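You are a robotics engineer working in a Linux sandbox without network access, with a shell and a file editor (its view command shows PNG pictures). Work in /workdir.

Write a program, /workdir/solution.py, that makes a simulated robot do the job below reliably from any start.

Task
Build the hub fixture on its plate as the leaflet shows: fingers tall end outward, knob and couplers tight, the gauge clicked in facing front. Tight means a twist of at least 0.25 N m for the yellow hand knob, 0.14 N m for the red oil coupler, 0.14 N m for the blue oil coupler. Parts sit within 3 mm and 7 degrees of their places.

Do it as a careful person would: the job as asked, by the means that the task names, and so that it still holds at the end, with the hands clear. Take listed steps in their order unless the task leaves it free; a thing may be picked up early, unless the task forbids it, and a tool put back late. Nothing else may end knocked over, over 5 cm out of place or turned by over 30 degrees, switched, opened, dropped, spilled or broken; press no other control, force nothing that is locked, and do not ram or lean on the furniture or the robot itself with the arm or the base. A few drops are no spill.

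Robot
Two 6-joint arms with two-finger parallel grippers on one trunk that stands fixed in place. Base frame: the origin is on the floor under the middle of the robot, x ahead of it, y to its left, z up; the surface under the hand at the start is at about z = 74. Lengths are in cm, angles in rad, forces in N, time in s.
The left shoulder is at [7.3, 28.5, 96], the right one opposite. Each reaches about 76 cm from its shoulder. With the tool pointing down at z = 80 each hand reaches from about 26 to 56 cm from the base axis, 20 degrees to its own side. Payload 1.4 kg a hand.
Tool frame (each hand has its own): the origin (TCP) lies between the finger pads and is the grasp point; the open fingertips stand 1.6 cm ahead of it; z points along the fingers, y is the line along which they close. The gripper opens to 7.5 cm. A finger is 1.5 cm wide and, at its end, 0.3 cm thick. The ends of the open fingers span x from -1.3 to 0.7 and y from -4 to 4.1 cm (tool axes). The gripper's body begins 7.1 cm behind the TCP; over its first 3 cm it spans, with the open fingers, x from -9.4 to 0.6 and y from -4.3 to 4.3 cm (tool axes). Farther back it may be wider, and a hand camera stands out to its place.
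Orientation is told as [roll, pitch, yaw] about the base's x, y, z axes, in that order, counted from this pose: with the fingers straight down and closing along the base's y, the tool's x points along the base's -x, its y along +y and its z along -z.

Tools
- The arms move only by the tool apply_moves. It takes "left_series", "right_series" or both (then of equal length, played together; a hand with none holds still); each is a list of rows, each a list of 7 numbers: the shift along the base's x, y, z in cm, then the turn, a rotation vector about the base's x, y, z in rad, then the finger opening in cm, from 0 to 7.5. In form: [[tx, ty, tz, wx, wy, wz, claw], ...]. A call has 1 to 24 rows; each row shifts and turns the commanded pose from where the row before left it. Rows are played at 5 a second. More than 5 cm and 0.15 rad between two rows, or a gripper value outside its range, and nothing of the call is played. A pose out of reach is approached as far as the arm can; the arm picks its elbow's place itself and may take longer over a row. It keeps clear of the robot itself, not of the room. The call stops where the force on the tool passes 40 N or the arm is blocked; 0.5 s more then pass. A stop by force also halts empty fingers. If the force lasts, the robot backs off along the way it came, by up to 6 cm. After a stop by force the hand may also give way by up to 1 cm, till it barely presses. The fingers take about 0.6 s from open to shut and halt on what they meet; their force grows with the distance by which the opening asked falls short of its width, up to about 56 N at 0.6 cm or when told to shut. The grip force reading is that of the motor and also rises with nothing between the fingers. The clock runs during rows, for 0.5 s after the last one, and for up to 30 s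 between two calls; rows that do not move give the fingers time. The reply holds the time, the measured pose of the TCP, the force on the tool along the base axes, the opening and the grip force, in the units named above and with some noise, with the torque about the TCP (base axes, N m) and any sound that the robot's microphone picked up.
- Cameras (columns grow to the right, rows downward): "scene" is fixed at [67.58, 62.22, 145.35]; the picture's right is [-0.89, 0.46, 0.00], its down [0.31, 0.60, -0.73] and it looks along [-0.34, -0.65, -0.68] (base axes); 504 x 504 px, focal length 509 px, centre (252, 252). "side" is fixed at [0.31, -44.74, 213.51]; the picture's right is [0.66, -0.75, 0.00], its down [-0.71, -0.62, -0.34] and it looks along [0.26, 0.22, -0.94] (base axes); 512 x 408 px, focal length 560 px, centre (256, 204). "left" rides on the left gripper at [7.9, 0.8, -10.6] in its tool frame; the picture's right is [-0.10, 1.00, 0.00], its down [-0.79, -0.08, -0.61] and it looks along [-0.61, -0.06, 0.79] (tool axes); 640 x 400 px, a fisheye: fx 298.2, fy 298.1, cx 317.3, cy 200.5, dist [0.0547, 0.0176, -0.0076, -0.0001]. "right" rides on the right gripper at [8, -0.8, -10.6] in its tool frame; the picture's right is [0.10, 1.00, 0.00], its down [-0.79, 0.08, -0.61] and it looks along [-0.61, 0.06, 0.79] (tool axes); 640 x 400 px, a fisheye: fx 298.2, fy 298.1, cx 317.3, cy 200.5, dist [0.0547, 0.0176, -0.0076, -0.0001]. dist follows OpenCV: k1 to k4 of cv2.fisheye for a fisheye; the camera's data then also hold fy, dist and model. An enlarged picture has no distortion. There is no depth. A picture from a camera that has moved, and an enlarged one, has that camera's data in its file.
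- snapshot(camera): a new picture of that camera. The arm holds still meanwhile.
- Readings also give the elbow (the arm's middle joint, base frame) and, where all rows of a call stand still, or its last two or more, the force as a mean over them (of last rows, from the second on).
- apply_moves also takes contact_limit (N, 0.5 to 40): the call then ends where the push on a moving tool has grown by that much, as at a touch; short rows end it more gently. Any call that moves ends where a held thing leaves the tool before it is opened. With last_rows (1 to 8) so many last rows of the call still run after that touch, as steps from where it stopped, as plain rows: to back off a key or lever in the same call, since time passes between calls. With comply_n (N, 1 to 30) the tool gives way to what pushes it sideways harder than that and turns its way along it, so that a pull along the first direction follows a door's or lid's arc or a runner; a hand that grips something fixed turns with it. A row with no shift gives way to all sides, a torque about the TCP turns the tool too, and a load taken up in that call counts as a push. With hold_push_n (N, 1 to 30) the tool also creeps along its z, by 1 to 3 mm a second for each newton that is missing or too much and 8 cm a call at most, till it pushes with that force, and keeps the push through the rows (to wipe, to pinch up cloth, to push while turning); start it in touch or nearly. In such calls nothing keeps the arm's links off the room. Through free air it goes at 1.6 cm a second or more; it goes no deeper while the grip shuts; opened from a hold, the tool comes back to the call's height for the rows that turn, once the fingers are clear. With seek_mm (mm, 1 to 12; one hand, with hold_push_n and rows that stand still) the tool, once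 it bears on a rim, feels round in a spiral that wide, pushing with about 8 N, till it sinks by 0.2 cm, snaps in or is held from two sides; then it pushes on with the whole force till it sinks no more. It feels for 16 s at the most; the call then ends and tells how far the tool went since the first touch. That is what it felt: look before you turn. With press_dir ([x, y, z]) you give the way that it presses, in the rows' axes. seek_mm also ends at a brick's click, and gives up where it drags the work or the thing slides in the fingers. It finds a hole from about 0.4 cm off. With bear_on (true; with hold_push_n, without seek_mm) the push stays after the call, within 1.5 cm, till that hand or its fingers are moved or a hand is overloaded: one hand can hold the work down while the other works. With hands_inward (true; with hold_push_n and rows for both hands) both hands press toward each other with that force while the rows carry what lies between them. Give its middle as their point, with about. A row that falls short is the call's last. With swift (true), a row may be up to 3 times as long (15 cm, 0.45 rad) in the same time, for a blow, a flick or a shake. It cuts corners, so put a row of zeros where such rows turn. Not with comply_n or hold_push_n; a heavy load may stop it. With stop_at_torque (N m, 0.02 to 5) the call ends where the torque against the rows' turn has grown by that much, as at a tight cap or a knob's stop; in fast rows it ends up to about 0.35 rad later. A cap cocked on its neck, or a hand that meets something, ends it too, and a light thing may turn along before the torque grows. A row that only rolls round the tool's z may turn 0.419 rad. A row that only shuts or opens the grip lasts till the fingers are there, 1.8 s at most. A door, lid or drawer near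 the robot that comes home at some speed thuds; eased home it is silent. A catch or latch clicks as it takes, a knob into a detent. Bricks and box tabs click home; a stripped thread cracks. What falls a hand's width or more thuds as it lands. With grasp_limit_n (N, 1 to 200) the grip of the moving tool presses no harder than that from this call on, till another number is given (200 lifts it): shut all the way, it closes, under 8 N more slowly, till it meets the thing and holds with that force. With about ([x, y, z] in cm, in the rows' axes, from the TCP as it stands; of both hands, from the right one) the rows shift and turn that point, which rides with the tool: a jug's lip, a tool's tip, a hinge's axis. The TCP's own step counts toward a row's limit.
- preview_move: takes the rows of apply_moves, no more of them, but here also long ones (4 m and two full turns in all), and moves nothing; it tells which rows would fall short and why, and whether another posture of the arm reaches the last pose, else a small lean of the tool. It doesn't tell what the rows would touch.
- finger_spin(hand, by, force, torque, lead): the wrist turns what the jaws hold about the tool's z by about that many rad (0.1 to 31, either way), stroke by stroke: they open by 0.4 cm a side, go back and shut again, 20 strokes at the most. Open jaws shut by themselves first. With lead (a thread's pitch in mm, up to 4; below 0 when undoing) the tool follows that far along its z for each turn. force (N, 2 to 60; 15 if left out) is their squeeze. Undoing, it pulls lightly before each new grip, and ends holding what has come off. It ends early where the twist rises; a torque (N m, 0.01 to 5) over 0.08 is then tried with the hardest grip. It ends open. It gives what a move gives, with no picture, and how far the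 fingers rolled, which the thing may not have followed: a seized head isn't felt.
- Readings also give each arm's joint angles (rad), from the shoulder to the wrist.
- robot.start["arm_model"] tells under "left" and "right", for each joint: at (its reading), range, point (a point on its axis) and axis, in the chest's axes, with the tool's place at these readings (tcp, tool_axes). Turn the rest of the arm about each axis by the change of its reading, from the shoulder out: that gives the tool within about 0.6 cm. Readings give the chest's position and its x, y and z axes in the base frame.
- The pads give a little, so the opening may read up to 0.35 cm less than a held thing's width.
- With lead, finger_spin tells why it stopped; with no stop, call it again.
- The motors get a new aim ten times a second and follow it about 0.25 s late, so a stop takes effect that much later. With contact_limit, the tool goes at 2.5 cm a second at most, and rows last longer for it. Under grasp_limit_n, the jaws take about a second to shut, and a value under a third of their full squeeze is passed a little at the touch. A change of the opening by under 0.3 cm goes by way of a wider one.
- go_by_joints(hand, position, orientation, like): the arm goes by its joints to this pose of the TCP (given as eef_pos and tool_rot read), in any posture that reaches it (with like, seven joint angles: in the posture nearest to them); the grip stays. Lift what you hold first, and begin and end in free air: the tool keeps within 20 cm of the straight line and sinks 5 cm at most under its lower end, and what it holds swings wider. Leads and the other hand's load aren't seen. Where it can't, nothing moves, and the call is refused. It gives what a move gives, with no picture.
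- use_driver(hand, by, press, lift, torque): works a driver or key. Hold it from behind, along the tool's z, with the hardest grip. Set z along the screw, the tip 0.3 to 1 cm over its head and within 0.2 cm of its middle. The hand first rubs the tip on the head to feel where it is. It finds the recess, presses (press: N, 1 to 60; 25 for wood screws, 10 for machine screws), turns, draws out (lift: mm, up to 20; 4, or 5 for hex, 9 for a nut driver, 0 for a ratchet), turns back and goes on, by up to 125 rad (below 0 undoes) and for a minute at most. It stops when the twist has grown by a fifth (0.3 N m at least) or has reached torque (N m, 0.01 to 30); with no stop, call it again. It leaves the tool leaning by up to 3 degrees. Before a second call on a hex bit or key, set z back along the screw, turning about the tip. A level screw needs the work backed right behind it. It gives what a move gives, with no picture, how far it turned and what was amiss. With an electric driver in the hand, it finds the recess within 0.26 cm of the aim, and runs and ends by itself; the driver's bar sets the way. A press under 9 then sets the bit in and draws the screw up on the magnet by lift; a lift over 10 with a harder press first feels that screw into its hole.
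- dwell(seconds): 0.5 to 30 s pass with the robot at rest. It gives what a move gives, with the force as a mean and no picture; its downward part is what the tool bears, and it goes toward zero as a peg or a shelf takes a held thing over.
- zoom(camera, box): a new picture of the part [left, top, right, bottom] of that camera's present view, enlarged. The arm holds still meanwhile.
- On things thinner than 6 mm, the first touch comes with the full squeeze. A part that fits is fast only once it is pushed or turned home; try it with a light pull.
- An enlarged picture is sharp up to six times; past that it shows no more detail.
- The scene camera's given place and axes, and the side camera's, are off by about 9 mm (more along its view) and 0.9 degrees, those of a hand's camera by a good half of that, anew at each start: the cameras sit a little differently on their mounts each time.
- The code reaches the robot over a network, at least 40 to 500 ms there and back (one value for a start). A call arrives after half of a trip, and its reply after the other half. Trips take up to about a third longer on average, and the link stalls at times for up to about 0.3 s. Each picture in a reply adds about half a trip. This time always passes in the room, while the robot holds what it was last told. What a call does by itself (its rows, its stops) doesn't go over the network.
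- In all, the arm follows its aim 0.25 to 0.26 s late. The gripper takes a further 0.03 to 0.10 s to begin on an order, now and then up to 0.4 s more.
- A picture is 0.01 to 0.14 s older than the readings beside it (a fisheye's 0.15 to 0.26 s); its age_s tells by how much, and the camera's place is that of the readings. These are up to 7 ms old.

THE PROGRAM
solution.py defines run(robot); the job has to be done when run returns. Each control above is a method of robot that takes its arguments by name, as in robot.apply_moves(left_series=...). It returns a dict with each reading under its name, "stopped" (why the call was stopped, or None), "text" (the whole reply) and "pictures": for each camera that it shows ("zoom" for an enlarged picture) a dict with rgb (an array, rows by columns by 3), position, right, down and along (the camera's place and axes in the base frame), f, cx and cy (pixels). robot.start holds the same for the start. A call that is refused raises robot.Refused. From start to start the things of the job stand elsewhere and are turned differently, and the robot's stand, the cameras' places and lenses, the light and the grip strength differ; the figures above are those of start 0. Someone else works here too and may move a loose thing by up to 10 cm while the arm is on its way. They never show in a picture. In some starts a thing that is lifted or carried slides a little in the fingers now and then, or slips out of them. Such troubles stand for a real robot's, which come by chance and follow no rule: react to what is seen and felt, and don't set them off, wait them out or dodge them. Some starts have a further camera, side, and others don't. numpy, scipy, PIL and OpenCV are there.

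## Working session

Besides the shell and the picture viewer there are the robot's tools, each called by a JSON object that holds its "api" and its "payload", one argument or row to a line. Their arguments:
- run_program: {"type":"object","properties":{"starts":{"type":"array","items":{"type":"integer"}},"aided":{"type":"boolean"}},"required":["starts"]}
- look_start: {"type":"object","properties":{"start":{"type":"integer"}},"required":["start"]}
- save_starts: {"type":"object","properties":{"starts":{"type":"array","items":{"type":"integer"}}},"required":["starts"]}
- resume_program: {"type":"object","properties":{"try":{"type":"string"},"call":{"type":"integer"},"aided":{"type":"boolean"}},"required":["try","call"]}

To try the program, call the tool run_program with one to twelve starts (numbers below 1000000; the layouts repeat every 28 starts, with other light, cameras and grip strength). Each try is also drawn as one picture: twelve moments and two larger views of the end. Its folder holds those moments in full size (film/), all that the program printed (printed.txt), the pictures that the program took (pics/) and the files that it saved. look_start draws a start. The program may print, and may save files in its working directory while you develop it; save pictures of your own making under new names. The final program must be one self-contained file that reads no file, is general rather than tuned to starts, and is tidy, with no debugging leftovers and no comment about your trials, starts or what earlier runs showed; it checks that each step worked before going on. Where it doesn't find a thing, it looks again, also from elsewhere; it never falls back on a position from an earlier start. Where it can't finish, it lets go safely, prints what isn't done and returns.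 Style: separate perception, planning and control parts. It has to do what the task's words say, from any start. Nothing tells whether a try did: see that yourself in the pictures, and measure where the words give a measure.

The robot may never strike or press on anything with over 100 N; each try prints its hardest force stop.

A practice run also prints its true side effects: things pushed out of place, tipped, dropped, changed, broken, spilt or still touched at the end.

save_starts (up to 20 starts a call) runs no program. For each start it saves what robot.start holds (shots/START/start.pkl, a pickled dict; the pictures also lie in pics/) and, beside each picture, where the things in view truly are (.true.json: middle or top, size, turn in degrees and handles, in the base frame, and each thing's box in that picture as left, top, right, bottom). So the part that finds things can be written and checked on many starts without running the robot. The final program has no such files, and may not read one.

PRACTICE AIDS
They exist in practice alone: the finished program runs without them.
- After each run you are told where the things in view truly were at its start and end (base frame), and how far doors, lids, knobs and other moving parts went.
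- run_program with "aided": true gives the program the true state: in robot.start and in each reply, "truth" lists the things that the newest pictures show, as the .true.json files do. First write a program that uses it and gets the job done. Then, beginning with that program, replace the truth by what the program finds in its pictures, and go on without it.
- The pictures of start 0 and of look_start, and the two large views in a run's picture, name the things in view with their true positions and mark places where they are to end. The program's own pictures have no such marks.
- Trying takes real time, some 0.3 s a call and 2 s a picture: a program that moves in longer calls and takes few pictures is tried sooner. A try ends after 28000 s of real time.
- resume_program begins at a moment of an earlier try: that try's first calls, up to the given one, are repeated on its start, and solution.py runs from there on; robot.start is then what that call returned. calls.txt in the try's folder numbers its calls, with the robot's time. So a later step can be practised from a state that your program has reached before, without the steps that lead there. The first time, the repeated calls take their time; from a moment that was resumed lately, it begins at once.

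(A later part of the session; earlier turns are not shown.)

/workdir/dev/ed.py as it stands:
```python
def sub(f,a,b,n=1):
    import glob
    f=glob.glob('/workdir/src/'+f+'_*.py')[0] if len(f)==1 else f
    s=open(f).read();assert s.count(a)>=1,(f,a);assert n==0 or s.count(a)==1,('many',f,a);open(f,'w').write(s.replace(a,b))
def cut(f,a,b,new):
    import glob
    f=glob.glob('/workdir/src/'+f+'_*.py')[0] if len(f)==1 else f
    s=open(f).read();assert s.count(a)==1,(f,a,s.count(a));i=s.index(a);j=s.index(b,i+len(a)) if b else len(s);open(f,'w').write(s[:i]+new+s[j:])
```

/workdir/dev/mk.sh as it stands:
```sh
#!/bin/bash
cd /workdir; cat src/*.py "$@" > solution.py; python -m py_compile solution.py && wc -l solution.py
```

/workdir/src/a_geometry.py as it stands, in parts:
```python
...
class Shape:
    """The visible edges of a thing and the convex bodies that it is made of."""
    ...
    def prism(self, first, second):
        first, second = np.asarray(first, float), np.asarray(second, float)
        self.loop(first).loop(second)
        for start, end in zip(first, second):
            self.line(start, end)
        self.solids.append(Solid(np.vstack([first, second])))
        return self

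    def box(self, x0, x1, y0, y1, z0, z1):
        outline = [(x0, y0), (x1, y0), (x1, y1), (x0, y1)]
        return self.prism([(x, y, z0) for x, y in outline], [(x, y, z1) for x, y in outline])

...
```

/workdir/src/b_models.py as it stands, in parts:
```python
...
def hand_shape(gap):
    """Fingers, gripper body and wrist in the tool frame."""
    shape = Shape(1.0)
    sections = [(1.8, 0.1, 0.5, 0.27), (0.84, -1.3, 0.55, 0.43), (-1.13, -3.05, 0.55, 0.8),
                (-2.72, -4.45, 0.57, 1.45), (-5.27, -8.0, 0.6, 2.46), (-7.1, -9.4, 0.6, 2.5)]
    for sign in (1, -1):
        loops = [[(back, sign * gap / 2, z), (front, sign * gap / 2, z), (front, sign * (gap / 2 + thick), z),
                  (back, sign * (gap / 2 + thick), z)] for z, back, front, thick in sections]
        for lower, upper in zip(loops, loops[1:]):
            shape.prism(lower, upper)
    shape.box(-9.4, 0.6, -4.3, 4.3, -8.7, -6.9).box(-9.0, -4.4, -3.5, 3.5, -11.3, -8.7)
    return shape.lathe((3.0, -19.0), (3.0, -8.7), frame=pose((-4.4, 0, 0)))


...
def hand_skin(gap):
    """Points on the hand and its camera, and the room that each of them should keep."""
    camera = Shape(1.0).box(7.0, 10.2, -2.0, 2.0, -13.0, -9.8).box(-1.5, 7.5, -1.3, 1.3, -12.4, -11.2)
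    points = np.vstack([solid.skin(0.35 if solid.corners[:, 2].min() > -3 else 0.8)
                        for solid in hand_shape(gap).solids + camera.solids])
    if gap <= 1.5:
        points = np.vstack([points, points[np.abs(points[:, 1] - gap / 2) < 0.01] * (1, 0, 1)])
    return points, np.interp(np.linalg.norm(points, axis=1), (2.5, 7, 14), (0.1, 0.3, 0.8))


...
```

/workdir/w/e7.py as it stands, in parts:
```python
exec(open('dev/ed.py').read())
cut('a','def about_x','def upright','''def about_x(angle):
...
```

View /workdir/runs/040_start26/film.png

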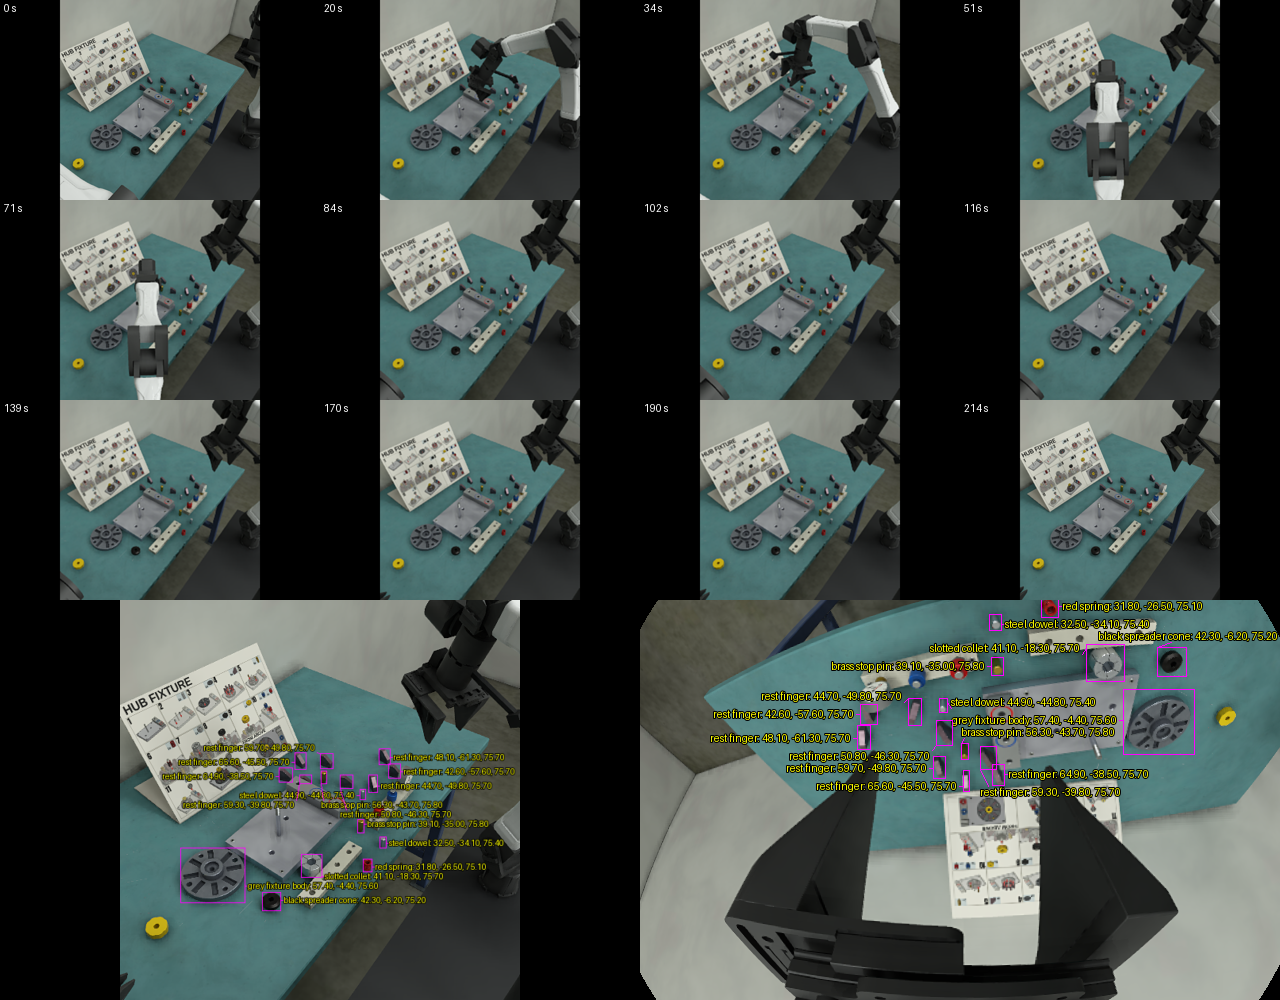

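```bash
cd /workdir && python - <<'E'
exec(open('dev/ed.py').read())
sub('b',"""    camera = Shape(1.0).box(7.0, 10.2, -2.0, 2.0, -13.0, -9.8).box(-1.5, 7.5, -1.3, 1.3, -12.4, -11.2)
""","""    side = [(8.75, -9.8), (10.3, -11.8), (8.45, -13.2), (6.95, -11.2)]
    camera = Shape(1.0).prism(*([(x, y, z) for x, z in side] for y in (-2.1, 2.1))).box(-1.5, 7.5, -1.3, 1.3, -12.4, -11.2)
""")
sub('b',"(-5.27, -8.0, 0.6, 2.46), (-7.1, -9.4, 0.6, 2.5)]","(-4.9, -7.4, 0.6, 2.35), (-5.6, -9.4, 0.6, 2.5), (-7.1, -9.4, 0.6, 2.5)]")
sub('b',"(0.1, 0.3, 0.8))","(0.1, 0.3, 0.7))")
E
dev/mk.sh dev/hooks.py; cat w/t4.py; cd w; time python t4.py 13 21 9 19
```

```text
2448 solution.py
__name__='x';exec(open('dry.py').read())
for s in map(int,sys.argv[1].split(',')):
    b=builder(s);out=[]
    for p in b.scene.parts[:-3]:
        d=min(np.linalg.norm((p.middle-a.linkage.shoulder)[:2]) for a in b.arms)
        hs=Site(b.scene,p.kind,p.frame,part=p).holds(b.arms)
        if not hs or hs[0].cost>2.2: out.append(f'{p.kind.name}{np.round(p.frame[:2,3],1)} rel{np.round((p.frame-b.scene.plate)[:2,3],1)} d{d:.0f} '+(f'{hs[0].arm.side[0]}{tilt(hs[0])}/{hs[0].cost:.1f}' if hs else 'NONE'))
    print(s,np.round(pl[s][:2]),' | '.join(out),flush=True)
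13 [57.  8.] 
real	0m18.092s
user	0m17.895s
sys	0m0.192s
```

```bash
cd /workdir/w; cat dry.py; (time python t4.py 0,1,2,3,4,5,6,7,8,9,10,11,12,14) > t4a.txt 2>&1 & python t4.py 15,16,17,18,19,20,21,22,23,24,25,26,27; wait; cat t4a.txt
```

```text
exec(open('/workdir/dev/lib.py').read())
pl=pickle.load(open('/workdir/w/plates2.pkl','rb'));LAY=pickle.load(open('/workdir/w/layouts.pkl','rb'))
log=lambda *a:None
class A:
    def __init__(s,side): s.side=side;s.linkage=Linkage(side,np.eye(4))
NAMES={'steel dowel':DOWEL,'brass stop pin':PIN,'grey fixture body':BODY,'rest finger':FINGER,'red spring':SPRING,'slotted collet':COLLET,'black spreader cone':CONE}
def builder(s):
    b=Builder.__new__(Builder);b.arms=[A('right'),A('left')];sc=b.scene=Scene();sc.set_plate(upright(pl[s][0],pl[s][1],76));sc.fixed['leaflet']=Thing(LEAFLET,sc.plate@pose((19,0,-2)))
    for t in LAY[s]:
        k=NAMES[t['name']];f=upright(*t['centre'][:2],74,t['yaw']*DEG*(k.period>0 or t['tilt']>45))@k.tipped(0,90 if t['tilt']>45 else 0);sc.parts.append(Thing(k.shape,f,k))
    for k in (RED_COUPLER,BLUE_COUPLER,GAUGE): sc.parts.append(Thing(k.shape,sc.rack_seat(k.name),k))
    return b
def tilt(h):
    t=h.frame@h.grip.tool;return round(math.acos(min(1,-t[2,2]))/DEG*(1 if t[2,0]<=1e-6 else -1))
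def play(b,k,n=30):
    out=[]
    for _ in range(n):
        if not b.scene.open_seats(k) or not b.scene.loose(k): break
        t=time.time()
        try: m,tg=b.plan(k)
        except Trouble: out.append(f'{k.name[:3]}:NOWAY');break
        p=m.take.site.part;l=m.leave
        out.append(f"{k.name[:3]}{m.take.arm.side[0].upper()}{tilt(m.take)}/{tilt(l)}"+('x' if m.take.grip.across else '')+(f'g{m.take.grip.cost:.1f}' if m.take.grip.cost else '')+(f'~{lean_of(l.frame)/DEG:.0f}' if lean_of(l.frame)>.01 else '')+('_' if not stands(p.frame) else '')+('>' if l.site is not tg else '')+('!' if m.take.site.leeway>.1 else '')+f'({m.cost:.1f}'+(f',{time.time()-t:.0f}s' if time.time()-t>6 else '')+')')
        if l.site is tg: p.move(tg.frame);p.fitted=True
        else: p.move(k.settled(l.frame,74))
        if l.site is tg and n<30: break
    return out
if __name__=='__main__':
  for s in map(int,sys.argv[1].split(',')):
    b=builder(s);out=[]
    for k in list(SEATS)[:7]: out+=play(b,k)
    print(s,np.round(pl[s][:2]),' '.join(out),flush=True)
15 [ 54. -16.] 
16 [ 48. -22.] finger[ 40.4 -39.2] rel[ -8.  -17.5] d36 r-12/3.8
17 [ 43. -15.] 
18 [48. -3.] 
19 [58. -2.] 
20 [ 53. -17.] finger[ 51.1 -35.4] rel[ -1.9 -18.5] d45 r32/3.2
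21 [58.  9.] dowel[71.1 -6.7] rel[ 12.7 -15.6] d69 r50/3.8 | spring[68.7  6.3] rel[10.3 -2.6] d67 l46/3.4
22 [ 43. -21.] 
23 [ 48. -16.] 
24 [51. -5.] 
25 [53. -7.] 
26 [ 54. -21.] 
27 [53. -6.] finger[ 49.3 -23.9] rel[ -3.6 -18.2] d44 r6/2.5
0 [ 44. -13.] 
1 [ 44. -16.] finger[ 44.3 -34.3] rel[  0.5 -18.2] d39 r35/4.2
2 [47. -6.] 
3 [ 48. -17.] 
4 [53.  3.] finger[ 57.9 -15.1] rel[  4.7 -18.4] d54 r35/3.4
5 [53.  3.] finger[ 48.5 -14. ] rel[ -5.  -16.7] d45 NONE
6 [ 37. -10.] 
7 [46. -2.] spring[29.3 -3.2] rel[-17.   -0.8] d36 NONE
8 [ 53. -11.] 
9 [58. -9.] 
10 [ 48. -16.] 
11 [ 54. -16.] 
12 [49. -3.] 
14 [49. -5.] 

real	5m31.462s
user	5m19.243s
sys	0m0.301s
```

{"api": "run_program", "payload": {
  "starts": [75,49,69,65,72,81,62,50,33,63,57,60]
}}

```text
start 75: the program ran to its end; ended at 2115 s after 966 calls; force stops 0; side effects: none; picture: runs/041_start75/film.png
truly, at the start (base frame, cm): steel dowel middle [36.3, 7.8, 75.4], turned -52.0 degrees; brass stop pin middle [45.0, 5.6, 75.8], turned -134.0 degrees; steel dowel middle [44.2, 25.5, 75.4], turned 163.0 degrees; brass stop pin middle [37.2, -15.4, 75.8], turned 72.0 degrees; grey fixture body middle [59.1, 16.8, 75.6], turned 58.0 degrees; rest finger middle [44.2, -16.3, 75.7], turned 23.0 degrees; rest finger middle [52.7, -20.5, 75.7], turned -35.0 degrees; rest finger middle [50.0, -27.4, 75.7], turned 39.0 degrees; rest finger middle [51.1, -39.8, 75.7], turned 9.0 degrees; rest finger middle [68.9, -24.7, 75.7], turned 23.0 degrees; rest finger middle [51.9, -32.7, 75.7], turned -20.0 degrees; rest finger middle [63.7, -32.8, 75.7], turned -29.0 degrees; rest finger middle [68.4, -37.2, 75.7], turned 40.0 degrees; red spring middle [73.5, 27.9, 75.1], turned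 -145.0 degrees; slotted collet middle [37.9, -0.8, 75.7], turned -100.0 degrees; black spreader cone middle [38.9, 15.5, 75.2], turned 174.0 degrees
truly, at the end (base frame, cm): steel dowel middle [59.6, -6.1, 76.0], turned -79.0 degrees; brass stop pin middle [52.4, -3.2, 78.5], turned -164.0 degrees; steel dowel middle [55.4, 4.0, 76.0], turned 146.0 degrees; brass stop pin middle [62.6, 1.1, 78.5], turned 86.0 degrees; grey fixture body middle [57.5, -1.1, 77.6], turned 90.0 degrees; rest finger middle [62.1, -1.0, 78.3], turned 0.0 degrees; rest finger middle [54.2, -4.4, 78.3], turned -134.0 degrees; rest finger middle [57.5, -5.6, 78.3], turned -90.0 degrees; rest finger middle [60.8, -4.2, 78.3], turned -45.0 degrees; rest finger middle [57.5, 3.5, 78.3], turned 90.0 degrees; rest finger middle [60.7, 2.2, 78.3], turned 45.0 degrees; rest finger middle [54.2, 2.2, 78.3], turned 135.0 degrees; rest finger middle [52.8, -1.0, 78.3], turned -180.0 degrees; red spring middle [57.4, -1.0, 79.5], turned -169.0 degrees; slotted collet middle [57.5, -1.0, 80.1], turned -101.0 degrees; black spreader cone middle [57.5, -1.0, 81.9], turned 143.0 degrees
pin: the pin cannot be put there as it is held
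spring: the spring is not where it was
spring: the fingers do not get round the spring
knob tightened to 0.48 N m
red coupler tightened to 0.59 N m
blue coupler tightened to 0.51 N m
gauge: stopped in row 2 (right hand): the arm was blocked; the commanded pose is now the measured one
gauge: stopped in row 2 (right hand): the arm was blocked; the commanded pose is now the measured one
gauge: stopped in row 3 (right hand): the arm was blocked; the commanded pose is now the measured one
the fixture is built

start 49: the program ran to its end; ended at 1230 s after 571 calls; force stops 0; side effects: none; picture: runs/041_start49/film.png
truly, at the start (base frame, cm): steel dowel middle [44.5, 22.9, 75.4], turned -80.0 degrees; brass stop pin middle [45.9, -1.7, 75.8], turned 136.0 degrees; steel dowel middle [71.1, -6.7, 75.4], turned 25.0 degrees; brass stop pin middle [46.2, 27.4, 75.8], turned -51.0 degrees; grey fixture body middle [63.0, 29.5, 75.6], turned 90.0 degrees; rest finger middle [43.3, -5.3, 75.7], turned -17.0 degrees; rest finger middle [48.6, -22.0, 75.7], turned -38.0 degrees; rest finger middle [52.2, -16.2, 75.7], turned -4.0 degrees; rest finger middle [52.2, -26.9, 75.7], turned -6.0 degrees; rest finger middle [59.2, -13.6, 75.7], turned 29.0 degrees; rest finger middle [48.6, -9.9, 75.7], turned 10.0 degrees; rest finger middle [61.4, -20.7, 75.7], turned -1.0 degrees; rest finger middle [61.9, -31.9, 75.7], turned -27.0 degrees; red spring middle [68.7, 6.3, 75.1], turned -4.0 degrees; slotted collet middle [46.1, 15.4, 75.7], turned -90.0 degrees; black spreader cone middle [51.9, 36.1, 75.2], turned -59.0 degrees
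truly, at the end (base frame, cm): steel dowel middle [59.6, 3.9, 76.0], turned -56.0 degrees; brass stop pin middle [52.5, 6.8, 78.5], turned 107.0 degrees; steel dowel middle [55.4, 14.1, 76.0], turned 79.0 degrees; brass stop pin middle [62.6, 11.1, 78.5], turned -96.0 degrees; grey fixture body middle [57.5, 9.0, 77.6], turned 91.0 degrees; rest finger middle [62.1, 9.0, 78.3], turned 2.0 degrees; rest finger middle [54.3, 12.2, 78.3], turned 136.0 degrees; rest finger middle [60.9, 5.8, 78.3], turned -44.0 degrees; rest finger middle [57.6, 4.3, 78.3], turned -89.0 degrees; rest finger middle [52.9, 8.9, 78.3], turned -180.0 degrees; rest finger middle [57.5, 13.5, 78.3], turned 91.0 degrees; rest finger middle [60.7, 12.2, 78.3], turned 46.0 degrees; rest finger middle [54.4, 5.7, 78.3], turned -134.0 degrees; red spring middle [68.7, 6.3, 75.1], turned -4.0 degrees; slotted collet middle [46.1, 15.4, 75.7], turned -90.0 degrees; black spreader cone middle [51.9, 36.1, 75.2], turned -59.0 degrees
dowel: the dowel is not where it was
dowel: the dowel is not where it was
dowel: the fingers do not get round the dowel
dowel: the dowel is not where it was
dowel: the fingers do not get round the dowel
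dowel: the dowel is not where it was
dowel: the dowel is not where it was
spring: no way is found to bring a spring to its place
spring: no way is found to bring a spring to its place
spring: no way is found to bring a spring to its place
giving up on the spring
not done: 1 x spring, 1 x collet, 1 x cone, 1 x knob, 1 x red coupler, 1 x blue coupler, 1 x gauge

start 69: the program ran to its end; ended at 1562 s after 649 calls; force stops 0; side effects: none; picture: runs/041_start69/film.png
truly, at the start (base frame, cm): steel dowel middle [37.4, 10.6, 75.4], turned 142.0 degrees; brass stop pin middle [46.6, 19.5, 75.8], turned 119.0 degrees; steel dowel middle [45.2, 6.3, 75.4], turned -165.0 degrees; brass stop pin middle [68.5, 2.0, 75.8], turned -152.0 degrees; grey fixture body middle [57.7, 28.4, 75.6], turned 87.0 degrees; rest finger middle [48.8, -17.3, 75.7], turned 1.0 degrees; rest finger middle [64.8, -10.6, 75.7], turned -2.0 degrees; rest finger middle [53.0, -10.7, 75.7], turned -11.0 degrees; rest finger middle [49.4, -22.2, 75.7], turned -9.0 degrees; rest finger middle [54.5, -16.0, 75.7], turned 15.0 degrees; rest finger middle [55.8, -22.2, 75.7], turned 17.0 degrees; rest finger middle [60.9, -20.3, 75.7], turned -11.0 degrees; rest finger middle [61.9, -33.5, 75.7], turned 44.0 degrees; red spring middle [39.0, 31.2, 75.1], turned 80.0 degrees; slotted collet middle [37.3, 18.8, 75.7], turned -178.0 degrees; black spreader cone middle [48.5, 41.0, 75.2], turned -143.0 degrees
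truly, at the end (base frame, cm): brass stop pin middle [62.6, 11.2, 78.5], turned 88.0 degrees; brass stop pin middle [68.5, 2.0, 75.8], turned -152.0 degrees; grey fixture body middle [57.5, 9.0, 77.6], turned 90.0 degrees; rest finger middle [60.8, 5.8, 78.3], turned -45.0 degrees; rest finger middle [54.3, 12.2, 78.3], turned 135.0 degrees; rest finger middle [62.2, 9.1, 78.3], turned 0.0 degrees; rest finger middle [60.8, 12.3, 78.3], turned 45.0 degrees; rest finger middle [57.5, 13.6, 78.3], turned 90.0 degrees; rest finger middle [57.6, 4.5, 78.3], turned -90.0 degrees; rest finger middle [54.3, 5.8, 78.3], turned -135.0 degrees; rest finger middle [53.0, 9.0, 78.3], turned -179.0 degrees; red spring middle [39.0, 31.2, 75.1], turned 80.0 degrees; slotted collet middle [37.3, 18.8, 75.7], turned -178.0 degrees; black spreader cone middle [48.5, 41.0, 75.2], turned -143.0 degrees; yellow hand knob middle [73.1, 28.7, 74.9], turned -128.0 degrees; red oil coupler middle [42.5, -10.3, 77.3], turned -90.0 degrees
dowel: the dowel is not where it was
dowel: the dowel is not where it was
dowel: the fingers do not get round the dowel
body: the body is not where it was
finger: the fingers do not get round the finger
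finger: the finger does not go in
finger: the finger does not go in
pin: no way is found to bring a pin to its place
pin: no way is found to bring a pin to its place
pin: no way is found to bring a pin to its place
giving up on the pin
not done: 1 x pin, 1 x spring, 1 x collet, 1 x cone, 1 x knob, 1 x red coupler, 1 x blue coupler, 1 x gauge

start 65: the program ran to its end; ended at 2254 s after 892 calls; force stops 0; side effects: none; picture: runs/041_start65/film.png
truly, at the start (base frame, cm): steel dowel middle [47.7, -6.3, 75.4], turned -54.0 degrees; brass stop pin middle [37.0, -22.0, 75.8], turned 107.0 degrees; steel dowel middle [48.4, -23.6, 75.4], turned 32.0 degrees; brass stop pin middle [59.3, -45.5, 75.8], turned 142.0 degrees; grey fixture body middle [62.5, 8.1, 75.6], turned -72.0 degrees; rest finger middle [54.7, -29.2, 75.7], turned 13.0 degrees; rest finger middle [64.3, -29.5, 75.7], turned -35.0 degrees; rest finger middle [55.5, -33.2, 75.7], turned 13.0 degrees; rest finger middle [54.9, -48.7, 75.7], turned 3.0 degrees; rest finger middle [55.3, -37.8, 75.7], turned 9.0 degrees; rest finger middle [65.3, -33.1, 75.7], turned 5.0 degrees; rest finger middle [49.1, -34.1, 75.7], turned -31.0 degrees; rest finger middle [67.3, -50.8, 75.7], turned -12.0 degrees; red spring middle [41.7, -24.4, 75.1], turned 69.0 degrees; slotted collet middle [60.2, 35.3, 75.7], turned -137.0 degrees; black spreader cone middle [43.2, 11.4, 75.2], turned -162.0 degrees
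truly, at the end (base frame, cm): steel dowel middle [59.6, -16.1, 76.0], turned -34.0 degrees; brass stop pin middle [62.6, -8.9, 78.5], turned 79.0 degrees; steel dowel middle [55.4, -5.9, 76.0], turned 57.0 degrees; brass stop pin middle [52.5, -13.1, 78.5], turned 98.0 degrees; grey fixture body middle [57.5, -11.0, 77.6], turned -90.0 degrees; rest finger middle [52.9, -11.0, 78.3], turned -180.0 degrees; rest finger middle [54.4, -14.3, 78.3], turned -135.0 degrees; rest finger middle [62.1, -11.0, 78.3], turned 0.0 degrees; rest finger middle [60.8, -14.2, 78.3], turned -45.0 degrees; rest finger middle [57.6, -6.4, 78.3], turned 90.0 degrees; rest finger middle [57.5, -15.6, 78.3], turned -90.0 degrees; rest finger middle [60.8, -7.8, 78.3], turned 46.0 degrees; rest finger middle [54.3, -7.9, 78.3], turned 135.0 degrees; red spring middle [57.5, -11.0, 79.5], turned 86.0 degrees; slotted collet middle [57.5, -11.0, 80.1], turned 163.0 degrees; black spreader cone middle [57.5, -11.0, 81.9], turned 170.0 degrees
finger: the finger does not go in
pin: the fingers do not get round the pin
pin: the pin does not go in
knob tightened to 0.44 N m
red coupler tightened to 0.30 N m
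blue coupler tightened to 0.51 N m
the fixture is built

start 72: the program ran to its end; ended at 1040 s after 485 calls; force stops 0; side effects: none; picture: runs/041_start72/film.png
truly, at the start (base frame, cm): steel dowel middle [33.8, -34.1, 75.4], turned 151.0 degrees; brass stop pin middle [36.8, -15.3, 74.7], turned -90.0 degrees; steel dowel middle [64.1, -29.1, 75.4], turned -138.0 degrees; brass stop pin middle [25.4, -13.2, 75.8], turned -62.0 degrees; grey fixture body middle [56.5, 4.7, 75.6], turned 127.0 degrees; rest finger middle [40.4, -39.2, 75.7], turned -23.0 degrees; rest finger middle [41.4, -43.0, 75.7], turned 23.0 degrees; rest finger middle [40.5, -49.1, 75.7], turned -17.0 degrees; rest finger middle [44.6, -57.6, 75.7], turned 14.0 degrees; rest finger middle [53.9, -41.4, 75.7], turned 20.0 degrees; rest finger middle [56.8, -47.5, 75.7], turned 24.0 degrees; rest finger middle [62.9, -41.7, 75.7], turned -14.0 degrees; rest finger middle [61.8, -48.3, 75.7], turned 7.0 degrees; red spring middle [38.1, -25.6, 75.1], turned 56.0 degrees; slotted collet middle [31.7, -6.6, 75.7], turned -76.0 degrees; black spreader cone middle [31.9, 0.7, 75.2], turned 60.0 degrees
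truly, at the end (base frame, cm): steel dowel middle [49.6, -26.1, 76.0], turned 167.0 degrees; brass stop pin middle [42.5, -23.1, 78.5], turned -178.0 degrees; steel dowel middle [45.4, -15.9, 76.0], turned -124.0 degrees; brass stop pin middle [52.6, -18.9, 78.5], turned 148.0 degrees; grey fixture body middle [47.5, -21.0, 77.6], turned 90.0 degrees; rest finger middle [43.0, -21.0, 78.3], turned -179.0 degrees; rest finger middle [47.6, -16.5, 78.3], turned 90.0 degrees; rest finger middle [52.1, -21.0, 78.3], turned 0.0 degrees; rest finger middle [50.8, -24.2, 78.3], turned -45.0 degrees; rest finger middle [50.7, -17.8, 78.3], turned 45.0 degrees; rest finger middle [47.5, -25.6, 78.3], turned -90.0 degrees; rest finger middle [44.3, -17.8, 78.3], turned 135.0 degrees; rest finger middle [44.3, -24.3, 78.3], turned -135.0 degrees; red spring middle [47.5, -21.0, 79.5], turned 71.0 degrees; slotted collet middle [47.5, -21.0, 80.1], turned -106.0 degrees; black spreader cone middle [47.5, -21.0, 81.9], turned 31.0 degrees
giving up on the knob
not done: 1 x knob, 1 x red coupler, 1 x blue coupler, 1 x gauge

start 81: the program ran to its end; ended at 2084 s after 952 calls; force stops 0; side effects: none; picture: runs/041_start81/film.png
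truly, at the start (base frame, cm): steel dowel middle [33.1, -24.0, 75.4], turned -72.0 degrees; brass stop pin middle [41.8, -13.3, 74.7], turned 87.0 degrees; steel dowel middle [32.9, 16.5, 75.4], turned 94.0 degrees; brass stop pin middle [51.5, -27.1, 75.8], turned -12.0 degrees; grey fixture body middle [51.8, 13.7, 75.6], turned 29.0 degrees; rest finger middle [57.2, -25.0, 75.7], turned -26.0 degrees; rest finger middle [47.8, -34.8, 75.7], turned -20.0 degrees; rest finger middle [61.3, -43.1, 75.7], turned 5.0 degrees; rest finger middle [61.2, -46.3, 75.7], turned -17.0 degrees; rest finger middle [46.2, -27.3, 75.7], turned -7.0 degrees; rest finger middle [63.0, -33.5, 75.7], turned 15.0 degrees; rest finger middle [57.7, -33.3, 75.7], turned 6.0 degrees; rest finger middle [47.1, -44.4, 75.7], turned -15.0 degrees; red spring middle [42.7, -5.0, 75.1], turned 127.0 degrees; slotted collet middle [62.2, 34.7, 75.7], turned 123.0 degrees; black spreader cone middle [36.8, 8.9, 75.2], turned -150.0 degrees
truly, at the end (base frame, cm): steel dowel middle [50.4, -0.9, 76.0], turned -56.0 degrees; brass stop pin middle [47.4, -8.1, 78.5], turned -93.0 degrees; steel dowel middle [54.6, -11.1, 76.0], turned 56.0 degrees; brass stop pin middle [57.6, -3.9, 78.5], turned 19.0 degrees; grey fixture body middle [52.5, -6.0, 77.6], turned 90.0 degrees; rest finger middle [52.5, -10.7, 78.3], turned -90.0 degrees; rest finger middle [55.8, -2.7, 78.3], turned 45.0 degrees; rest finger middle [52.5, -1.5, 78.3], turned 90.0 degrees; rest finger middle [49.2, -9.2, 78.3], turned -136.0 degrees; rest finger middle [57.1, -6.0, 78.3], turned 0.0 degrees; rest finger middle [49.3, -2.8, 78.3], turned 135.0 degrees; rest finger middle [55.7, -9.2, 78.3], turned -45.0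 degrees; rest finger middle [47.9, -5.9, 78.3], turned 180.0 degrees; red spring middle [52.5, -6.0, 79.5], turned 147.0 degrees; slotted collet middle [52.5, -6.0, 80.1], turned 80.0 degrees; black spreader cone middle [52.5, -6.0, 81.9], turned -161.0 degrees
body: the body is not between the pads
body: the body is not where it was
finger: stopped in row 8 (right hand): the held thing left the tool; the commanded pose is now the measured one
pin: stopped in row 5 (right hand): the held thing left the tool; the commanded pose is now the measured one
knob tightened to 0.53 N m
red coupler tightened to 0.36 N m
blue coupler tightened to 0.42 N m
the fixture is built

start 62: the program ran to its end; ended at 802 s after 202 calls; force stops 0; side effects: none; picture: runs/041_start62/film.png
truly, at the start (base frame, cm): steel dowel middle [47.1, -13.0, 75.4], turned 23.0 degrees; brass stop pin middle [19.2, -20.5, 75.8], turned 76.0 degrees; steel dowel middle [16.8, 0.0, 75.4], turned -94.0 degrees; brass stop pin middle [29.2, -55.9, 75.8], turned 142.0 degrees; grey fixture body middle [42.2, 7.0, 75.6], turned -7.0 degrees; rest finger middle [29.5, -30.9, 75.7], turned 27.0 degrees; rest finger middle [35.5, -38.3, 75.7], turned -28.0 degrees; rest finger middle [26.9, -42.8, 75.7], turned -12.0 degrees; rest finger middle [26.5, -48.4, 75.7], turned -2.0 degrees; rest finger middle [37.0, -33.4, 75.7], turned 7.0 degrees; rest finger middle [48.8, -33.3, 75.7], turned -23.0 degrees; rest finger middle [29.8, -37.8, 75.7], turned -15.0 degrees; rest finger middle [44.2, -51.8, 75.7], turned 35.0 degrees; red spring middle [47.4, -23.4, 75.1], turned 95.0 degrees; slotted collet middle [24.2, 23.6, 75.7], turned 11.0 degrees; black spreader cone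 middle [23.6, 14.7, 75.2], turned -4.0 degrees
truly, at the end (base frame, cm): steel dowel middle [39.6, -16.1, 76.0], turned 41.0 degrees; brass stop pin middle [19.2, -20.5, 75.8], turned 76.0 degrees; steel dowel middle [16.8, 0.0, 75.4], turned -94.0 degrees; brass stop pin middle [29.2, -55.9, 75.8], turned 142.0 degrees; grey fixture body middle [42.2, 7.0, 75.6], turned -7.0 degrees; rest finger middle [29.5, -30.9, 75.7], turned 27.0 degrees; rest finger middle [35.5, -38.3, 75.7], turned -28.0 degrees; rest finger middle [26.9, -42.8, 75.7], turned -12.0 degrees; rest finger middle [26.5, -48.4, 75.7], turned -2.0 degrees; rest finger middle [37.0, -33.4, 75.7], turned 7.0 degrees; rest finger middle [48.8, -33.3, 75.7], turned -23.0 degrees; rest finger middle [29.8, -37.8, 75.7], turned -15.0 degrees; rest finger middle [44.2, -51.8, 75.7], turned 35.0 degrees; red spring middle [47.4, -23.4, 75.1], turned 95.0 degrees; slotted collet middle [24.2, 23.6, 75.7], turned 11.0 degrees; black spreader cone middle [23.6, 14.7, 75.2], turned -4.0 degrees
dowel: no way is found to bring a dowel to its place
dowel: the fingers do not get round the dowel
dowel: the fingers do not get round the dowel
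dowel: the fingers do not get round the dowel
dowel: the fingers do not get round the dowel
dowel: the fingers do not get round the dowel
dowel: the fingers do not get round the dowel
dowel: the fingers do not get round the dowel
dowel: the fingers do not get round the dowel
dowel: the fingers do not get round the dowel
dowel: the fingers do not get round the dowel
dowel: the fingers do not get round the dowel
dowel: the fingers do not get round the dowel
dowel: the fingers do not get round the dowel
dowel: the fingers do not get round the dowel
dowel: the fingers do not get round the dowel
dowel: the fingers do not get round the dowel
dowel: the fingers do not get round the dowel
dowel: the fingers do not get round the dowel
dowel: the fingers do not get round the dowel
giving up on the dowel
not done: 1 x dowel, 1 x body, 8 x finger, 2 x pin, 1 x spring, 1 x collet, 1 x cone, 1 x knob, 1 x red coupler, 1 x blue coupler, 1 x gauge

start 50: the program ran to its end; ended at 1405 s after 622 calls; force stops 0; side effects: none; picture: runs/041_start50/film.png
truly, at the start (base frame, cm): steel dowel middle [25.9, 8.3, 75.4], turned 84.0 degrees; brass stop pin middle [20.4, -21.5, 75.8], turned 63.0 degrees; steel dowel middle [57.5, -29.6, 75.4], turned 179.0 degrees; brass stop pin middle [47.5, -43.9, 75.8], turned 3.0 degrees; grey fixture body middle [42.0, -4.0, 75.6], turned -4.0 degrees; rest finger middle [28.1, -32.2, 75.7], turned 2.0 degrees; rest finger middle [32.5, -46.2, 75.7], turned -27.0 degrees; rest finger middle [35.6, -53.5, 75.7], turned -10.0 degrees; rest finger middle [40.6, -49.3, 75.7], turned 23.0 degrees; rest finger middle [52.6, -39.0, 75.7], turned 3.0 degrees; rest finger middle [39.9, -41.6, 75.7], turned 34.0 degrees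; rest finger middle [55.4, -45.5, 75.7], turned 12.0 degrees; rest finger middle [52.3, -53.8, 75.7], turned -26.0 degrees; red spring middle [30.8, -17.1, 75.1], turned 108.0 degrees; slotted collet middle [29.1, 3.1, 75.7], turned -105.0 degrees; black spreader cone middle [33.7, 11.0, 75.2], turned 52.0 degrees
truly, at the end (base frame, cm): steel dowel middle [44.6, -26.1, 76.0], turned 38.0 degrees; brass stop pin middle [37.4, -23.1, 78.5], turned 3.0 degrees; steel dowel middle [40.4, -15.9, 76.0], turned -166.0 degrees; brass stop pin middle [47.6, -18.9, 78.5], turned -57.0 degrees; grey fixture body middle [42.5, -21.0, 77.6], turned -90.0 degrees; rest finger middle [45.7, -17.8, 78.3], turned 45.0 degrees; rest finger middle [47.1, -21.0, 78.3], turned 0.0 degrees; rest finger middle [45.8, -24.3, 78.3], turned -45.0 degrees; rest finger middle [42.5, -16.4, 78.3], turned 90.0 degrees; rest finger middle [42.5, -25.6, 78.3], turned -90.0 degrees; rest finger middle [39.3, -17.8, 78.3], turned 135.0 degrees; rest finger middle [39.3, -24.2, 78.3], turned -135.0 degrees; rest finger middle [38.0, -21.0, 78.3], turned 180.0 degrees; red spring middle [42.5, -21.0, 79.5], turned 99.0 degrees; slotted collet middle [42.5, -21.0, 80.1], turned -150.0 degrees; black spreader cone middle [42.5, -21.0, 81.9], turned 7.0 degrees
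pin: the right arm does not get where it should
pin: the fingers do not get round the pin
pin: the right arm does not get where it should
knob tightened to 0.50 N m
red coupler tightened to 0.47 N m
blue coupler tightened to 0.42 N m
the fixture is built

start 33: the program ran to its end; ended at 2497 s after 1025 calls; force stops 0; side effects: none; picture: runs/041_start33/film.png
truly, at the start (base frame, cm): steel dowel middle [35.7, 39.6, 75.4], turned -167.0 degrees; brass stop pin middle [33.7, 21.6, 75.8], turned 156.0 degrees; steel dowel middle [31.8, 5.3, 75.4], turned -164.0 degrees; brass stop pin middle [66.7, -5.2, 75.8], turned -32.0 degrees; grey fixture body middle [61.3, 28.0, 75.6], turned -91.0 degrees; rest finger middle [48.5, -14.0, 75.7], turned 7.0 degrees; rest finger middle [50.4, -23.8, 75.7], turned -33.0 degrees; rest finger middle [48.8, -29.2, 75.7], turned 6.0 degrees; rest finger middle [44.1, -20.4, 75.7], turned 27.0 degrees; rest finger middle [53.3, -18.9, 75.7], turned 23.0 degrees; rest finger middle [44.1, -25.3, 75.7], turned 31.0 degrees; rest finger middle [56.2, -26.4, 75.7], turned 1.0 degrees; rest finger middle [59.5, -23.0, 75.7], turned -25.0 degrees; red spring middle [42.0, -4.2, 75.1], turned 63.0 degrees; slotted collet middle [48.1, 19.6, 75.7], turned 174.0 degrees; black spreader cone middle [41.0, 20.9, 75.2], turned -6.0 degrees
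truly, at the end (base frame, cm): steel dowel middle [50.4, 9.1, 76.0], turned 170.0 degrees; brass stop pin middle [57.6, 6.2, 78.5], turned 108.0 degrees; steel dowel middle [54.6, -1.1, 76.0], turned 169.0 degrees; brass stop pin middle [47.5, 1.8, 78.5], turned -50.0 degrees; grey fixture body middle [52.5, 4.0, 77.6], turned -89.0 degrees; rest finger middle [47.9, 4.0, 78.3], turned 180.0 degrees; rest finger middle [57.1, 4.0, 78.3], turned 1.0 degrees; rest finger middle [52.6, -0.6, 78.3], turned -90.0 degrees; rest finger middle [55.8, 0.8, 78.3], turned -44.0 degrees; rest finger middle [49.2, 7.2, 78.3], turned 136.0 degrees; rest finger middle [53.6, 8.1, 79.2], turned 91.0 degrees; rest finger middle [55.8, 7.5, 78.7], turned 46.0 degrees; rest finger middle [49.3, 0.8, 78.3], turned -134.0 degrees; red spring middle [52.5, 4.0, 79.5], turned 65.0 degrees; slotted collet middle [52.5, 4.0, 80.1], turned 156.0 degrees; black spreader cone middle [52.6, 4.0, 81.9], turned -24.0 degrees
body: stopped in row 9 (left hand): the held thing left the tool; the commanded pose is now the measured one
finger: the finger does not go in
finger: the finger does not go in
finger: the finger does not go in
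finger: the fingers do not get round the finger
finger: the fingers do not get round the finger
finger: the finger does not go in
knob tightened to 0.44 N m
red coupler tightened to 0.47 N m
blue coupler tightened to 0.40 N m
the fixture is built

start 63: the program ran to its end; ended at 1305 s after 626 calls; force stops 0; side effects: none; picture: runs/041_start63/film.png
truly, at the start (base frame, cm): steel dowel middle [59.3, 3.9, 75.4], turned 4.0 degrees; brass stop pin middle [33.9, 26.6, 75.8], turned -154.0 degrees; steel dowel middle [38.9, 15.7, 75.4], turned -123.0 degrees; brass stop pin middle [30.8, -12.8, 75.8], turned -66.0 degrees; grey fixture body middle [55.9, 16.1, 75.6], turned -147.0 degrees; rest finger middle [37.5, -26.3, 75.7], turned 15.0 degrees; rest finger middle [43.4, -23.2, 75.7], turned -36.0 degrees; rest finger middle [38.2, -32.1, 75.7], turned -14.0 degrees; rest finger middle [56.6, -36.0, 75.7], turned 42.0 degrees; rest finger middle [58.3, -20.7, 75.7], turned -16.0 degrees; rest finger middle [60.8, -25.5, 75.7], turned 4.0 degrees; rest finger middle [54.8, -31.4, 75.7], turned 40.0 degrees; rest finger middle [38.8, -37.3, 75.7], turned -4.0 degrees; red spring middle [29.3, -3.2, 75.1], turned 117.0 degrees; slotted collet middle [31.1, 33.5, 75.7], turned 8.0 degrees; black spreader cone middle [41.2, 34.7, 75.2], turned -79.0 degrees
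truly, at the end (base frame, cm): steel dowel middle [45.4, 4.1, 76.0], turned 5.0 degrees; brass stop pin middle [42.4, -3.1, 78.5], turned 145.0 degrees; steel dowel middle [49.6, -6.1, 76.0], turned -147.0 degrees; brass stop pin middle [52.6, 1.1, 78.5], turned -67.0 degrees; grey fixture body middle [47.5, -1.0, 77.6], turned -90.0 degrees; rest finger middle [50.8, 2.3, 78.3], turned 45.0 degrees; rest finger middle [47.5, -5.7, 78.3], turned -90.0 degrees; rest finger middle [50.8, -4.2, 78.3], turned -45.0 degrees; rest finger middle [42.9, -1.0, 78.3], turned 179.0 degrees; rest finger middle [44.3, -4.2, 78.3], turned -135.0 degrees; rest finger middle [52.0, -1.0, 78.3], turned 0.0 degrees; rest finger middle [44.2, 2.3, 78.3], turned 135.0 degrees; rest finger middle [47.5, 3.6, 78.3], turned 90.0 degrees; red spring middle [47.4, -1.0, 79.5], turned 43.0 degrees; slotted collet middle [47.5, -1.0, 80.1], turned -68.0 degrees; black spreader cone middle [47.5, -1.0, 81.9], turned -125.0 degrees
finger: the finger is not where it was
knob tightened to 0.61 N m
red coupler tightened to 0.49 N m
blue coupler tightened to 0.28 N m
the fixture is built

start 57: the program ran to its end; ended at 1617 s after 622 calls; force stops 0; side effects: none; picture: runs/041_start57/film.png
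truly, at the start (base frame, cm): steel dowel middle [20.8, -3.5, 75.4], turned -152.0 degrees; brass stop pin middle [32.6, -14.7, 75.8], turned 115.0 degrees; steel dowel middle [30.5, 11.3, 75.4], turned -81.0 degrees; brass stop pin middle [39.7, -35.3, 75.8], turned 21.0 degrees; grey fixture body middle [48.8, 5.1, 75.6], turned 118.0 degrees; rest finger middle [38.8, -39.0, 75.7], turned 28.0 degrees; rest finger middle [33.8, -37.4, 75.7], turned 9.0 degrees; rest finger middle [37.7, -48.3, 75.7], turned -37.0 degrees; rest finger middle [43.9, -57.7, 75.7], turned 12.0 degrees; rest finger middle [44.3, -34.3, 75.7], turned 27.0 degrees; rest finger middle [38.5, -43.5, 75.7], turned -5.0 degrees; rest finger middle [46.5, -46.4, 75.7], turned 8.0 degrees; rest finger middle [57.4, -54.0, 75.7], turned 36.0 degrees; red spring middle [32.2, -20.2, 75.1], turned 140.0 degrees; slotted collet middle [31.1, 18.5, 75.7], turned -128.0 degrees; black spreader cone middle [31.0, -0.7, 75.2], turned 158.0 degrees
truly, at the end (base frame, cm): steel dowel middle [44.6, -21.1, 76.0], turned -154.0 degrees; brass stop pin middle [37.4, -18.1, 78.5], turned 39.0 degrees; steel dowel middle [40.4, -10.9, 76.0], turned -114.0 degrees; brass stop pin middle [47.6, -13.9, 78.5], turned -55.0 degrees; grey fixture body middle [42.5, -16.0, 77.6], turned 90.0 degrees; rest finger middle [39.3, -12.7, 78.3], turned 135.0 degrees; rest finger middle [45.8, -19.2, 78.3], turned -46.0 degrees; rest finger middle [47.0, -16.0, 78.3], turned 0.0 degrees; rest finger middle [42.5, -11.5, 78.3], turned 90.0 degrees; rest finger middle [37.9, -16.0, 78.3], turned -180.0 degrees; rest finger middle [45.7, -12.7, 78.3], turned 45.0 degrees; rest finger middle [42.5, -20.5, 78.3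], turned -91.0 degrees; rest finger middle [39.2, -19.3, 78.3], turned -135.0 degrees; red spring middle [42.5, -16.0, 79.5], turned 139.0 degrees; slotted collet middle [42.5, -16.0, 80.1], turned -174.0 degrees; black spreader cone middle [42.5, -15.9, 81.9], turned 127.0 degrees
finger: the fingers do not get round the finger
finger: the fingers do not get round the finger
knob tightened to 0.45 N m
red coupler tightened to 0.30 N m
blue coupler tightened to 0.41 N m
the fixture is built

start 60: the program ran to its end; ended at 1635 s after 776 calls; force stops 0; side effects: none; picture: runs/041_start60/film.png
truly, at the start (base frame, cm): steel dowel middle [31.8, 4.0, 75.4], turned -31.0 degrees; brass stop pin middle [34.7, 23.0, 75.8], turned 113.0 degrees; steel dowel middle [41.7, -14.6, 75.4], turned 122.0 degrees; brass stop pin middle [36.1, 27.1, 75.8], turned -161.0 degrees; grey fixture body middle [60.8, 20.5, 75.6], turned 89.0 degrees; rest finger middle [46.1, -15.7, 75.7], turned 22.0 degrees; rest finger middle [47.7, -24.7, 75.7], turned 2.0 degrees; rest finger middle [57.9, -15.1, 75.7], turned 41.0 degrees; rest finger middle [61.4, -30.6, 75.7], turned 44.0 degrees; rest finger middle [51.0, -17.6, 75.7], turned 20.0 degrees; rest finger middle [64.2, -25.4, 75.7], turned -6.0 degrees; rest finger middle [67.3, -18.5, 75.7], turned 35.0 degrees; rest finger middle [48.4, -30.0, 75.7], turned -27.0 degrees; red spring middle [49.4, 17.7, 75.1], turned 147.0 degrees; slotted collet middle [61.6, 34.6, 75.7], turned 160.0 degrees; black spreader cone middle [39.9, 38.2, 75.2], turned -112.0 degrees
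truly, at the end (base frame, cm): steel dowel middle [50.4, 9.1, 76.0], turned 84.0 degrees; brass stop pin middle [47.5, 1.8, 78.5], turned 68.0 degrees; steel dowel middle [54.6, -1.1, 76.0], turned 124.0 degrees; brass stop pin middle [57.6, 6.1, 78.5], turned 139.0 degrees; grey fixture body middle [52.5, 4.0, 77.6], turned 90.0 degrees; rest finger middle [57.1, 4.0, 78.3], turned 1.0 degrees; rest finger middle [48.0, 4.0, 78.3], turned -180.0 degrees; rest finger middle [55.7, 7.2, 78.3], turned 46.0 degrees; rest finger middle [49.3, 0.8, 78.3], turned -135.0 degrees; rest finger middle [55.8, 0.7, 78.3], turned -45.0 degrees; rest finger middle [52.5, 8.6, 78.3], turned 91.0 degrees; rest finger middle [49.3, 7.2, 78.3], turned 135.0 degrees; rest finger middle [52.6, -0.6, 78.3], turned -89.0 degrees; red spring middle [52.5, 4.0, 79.5], turned 136.0 degrees; slotted collet middle [52.5, 4.0, 80.1], turned 130.0 degrees; black spreader cone middle [52.5, 4.0, 81.9], turned -157.0 degrees
finger: stopped in row 15 (right hand): the held thing left the tool; the commanded pose is now the measured one
knob tightened to 0.49 N m
red coupler tightened to 0.41 N m
blue coupler tightened to 0.32 N m
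the fixture is built
```

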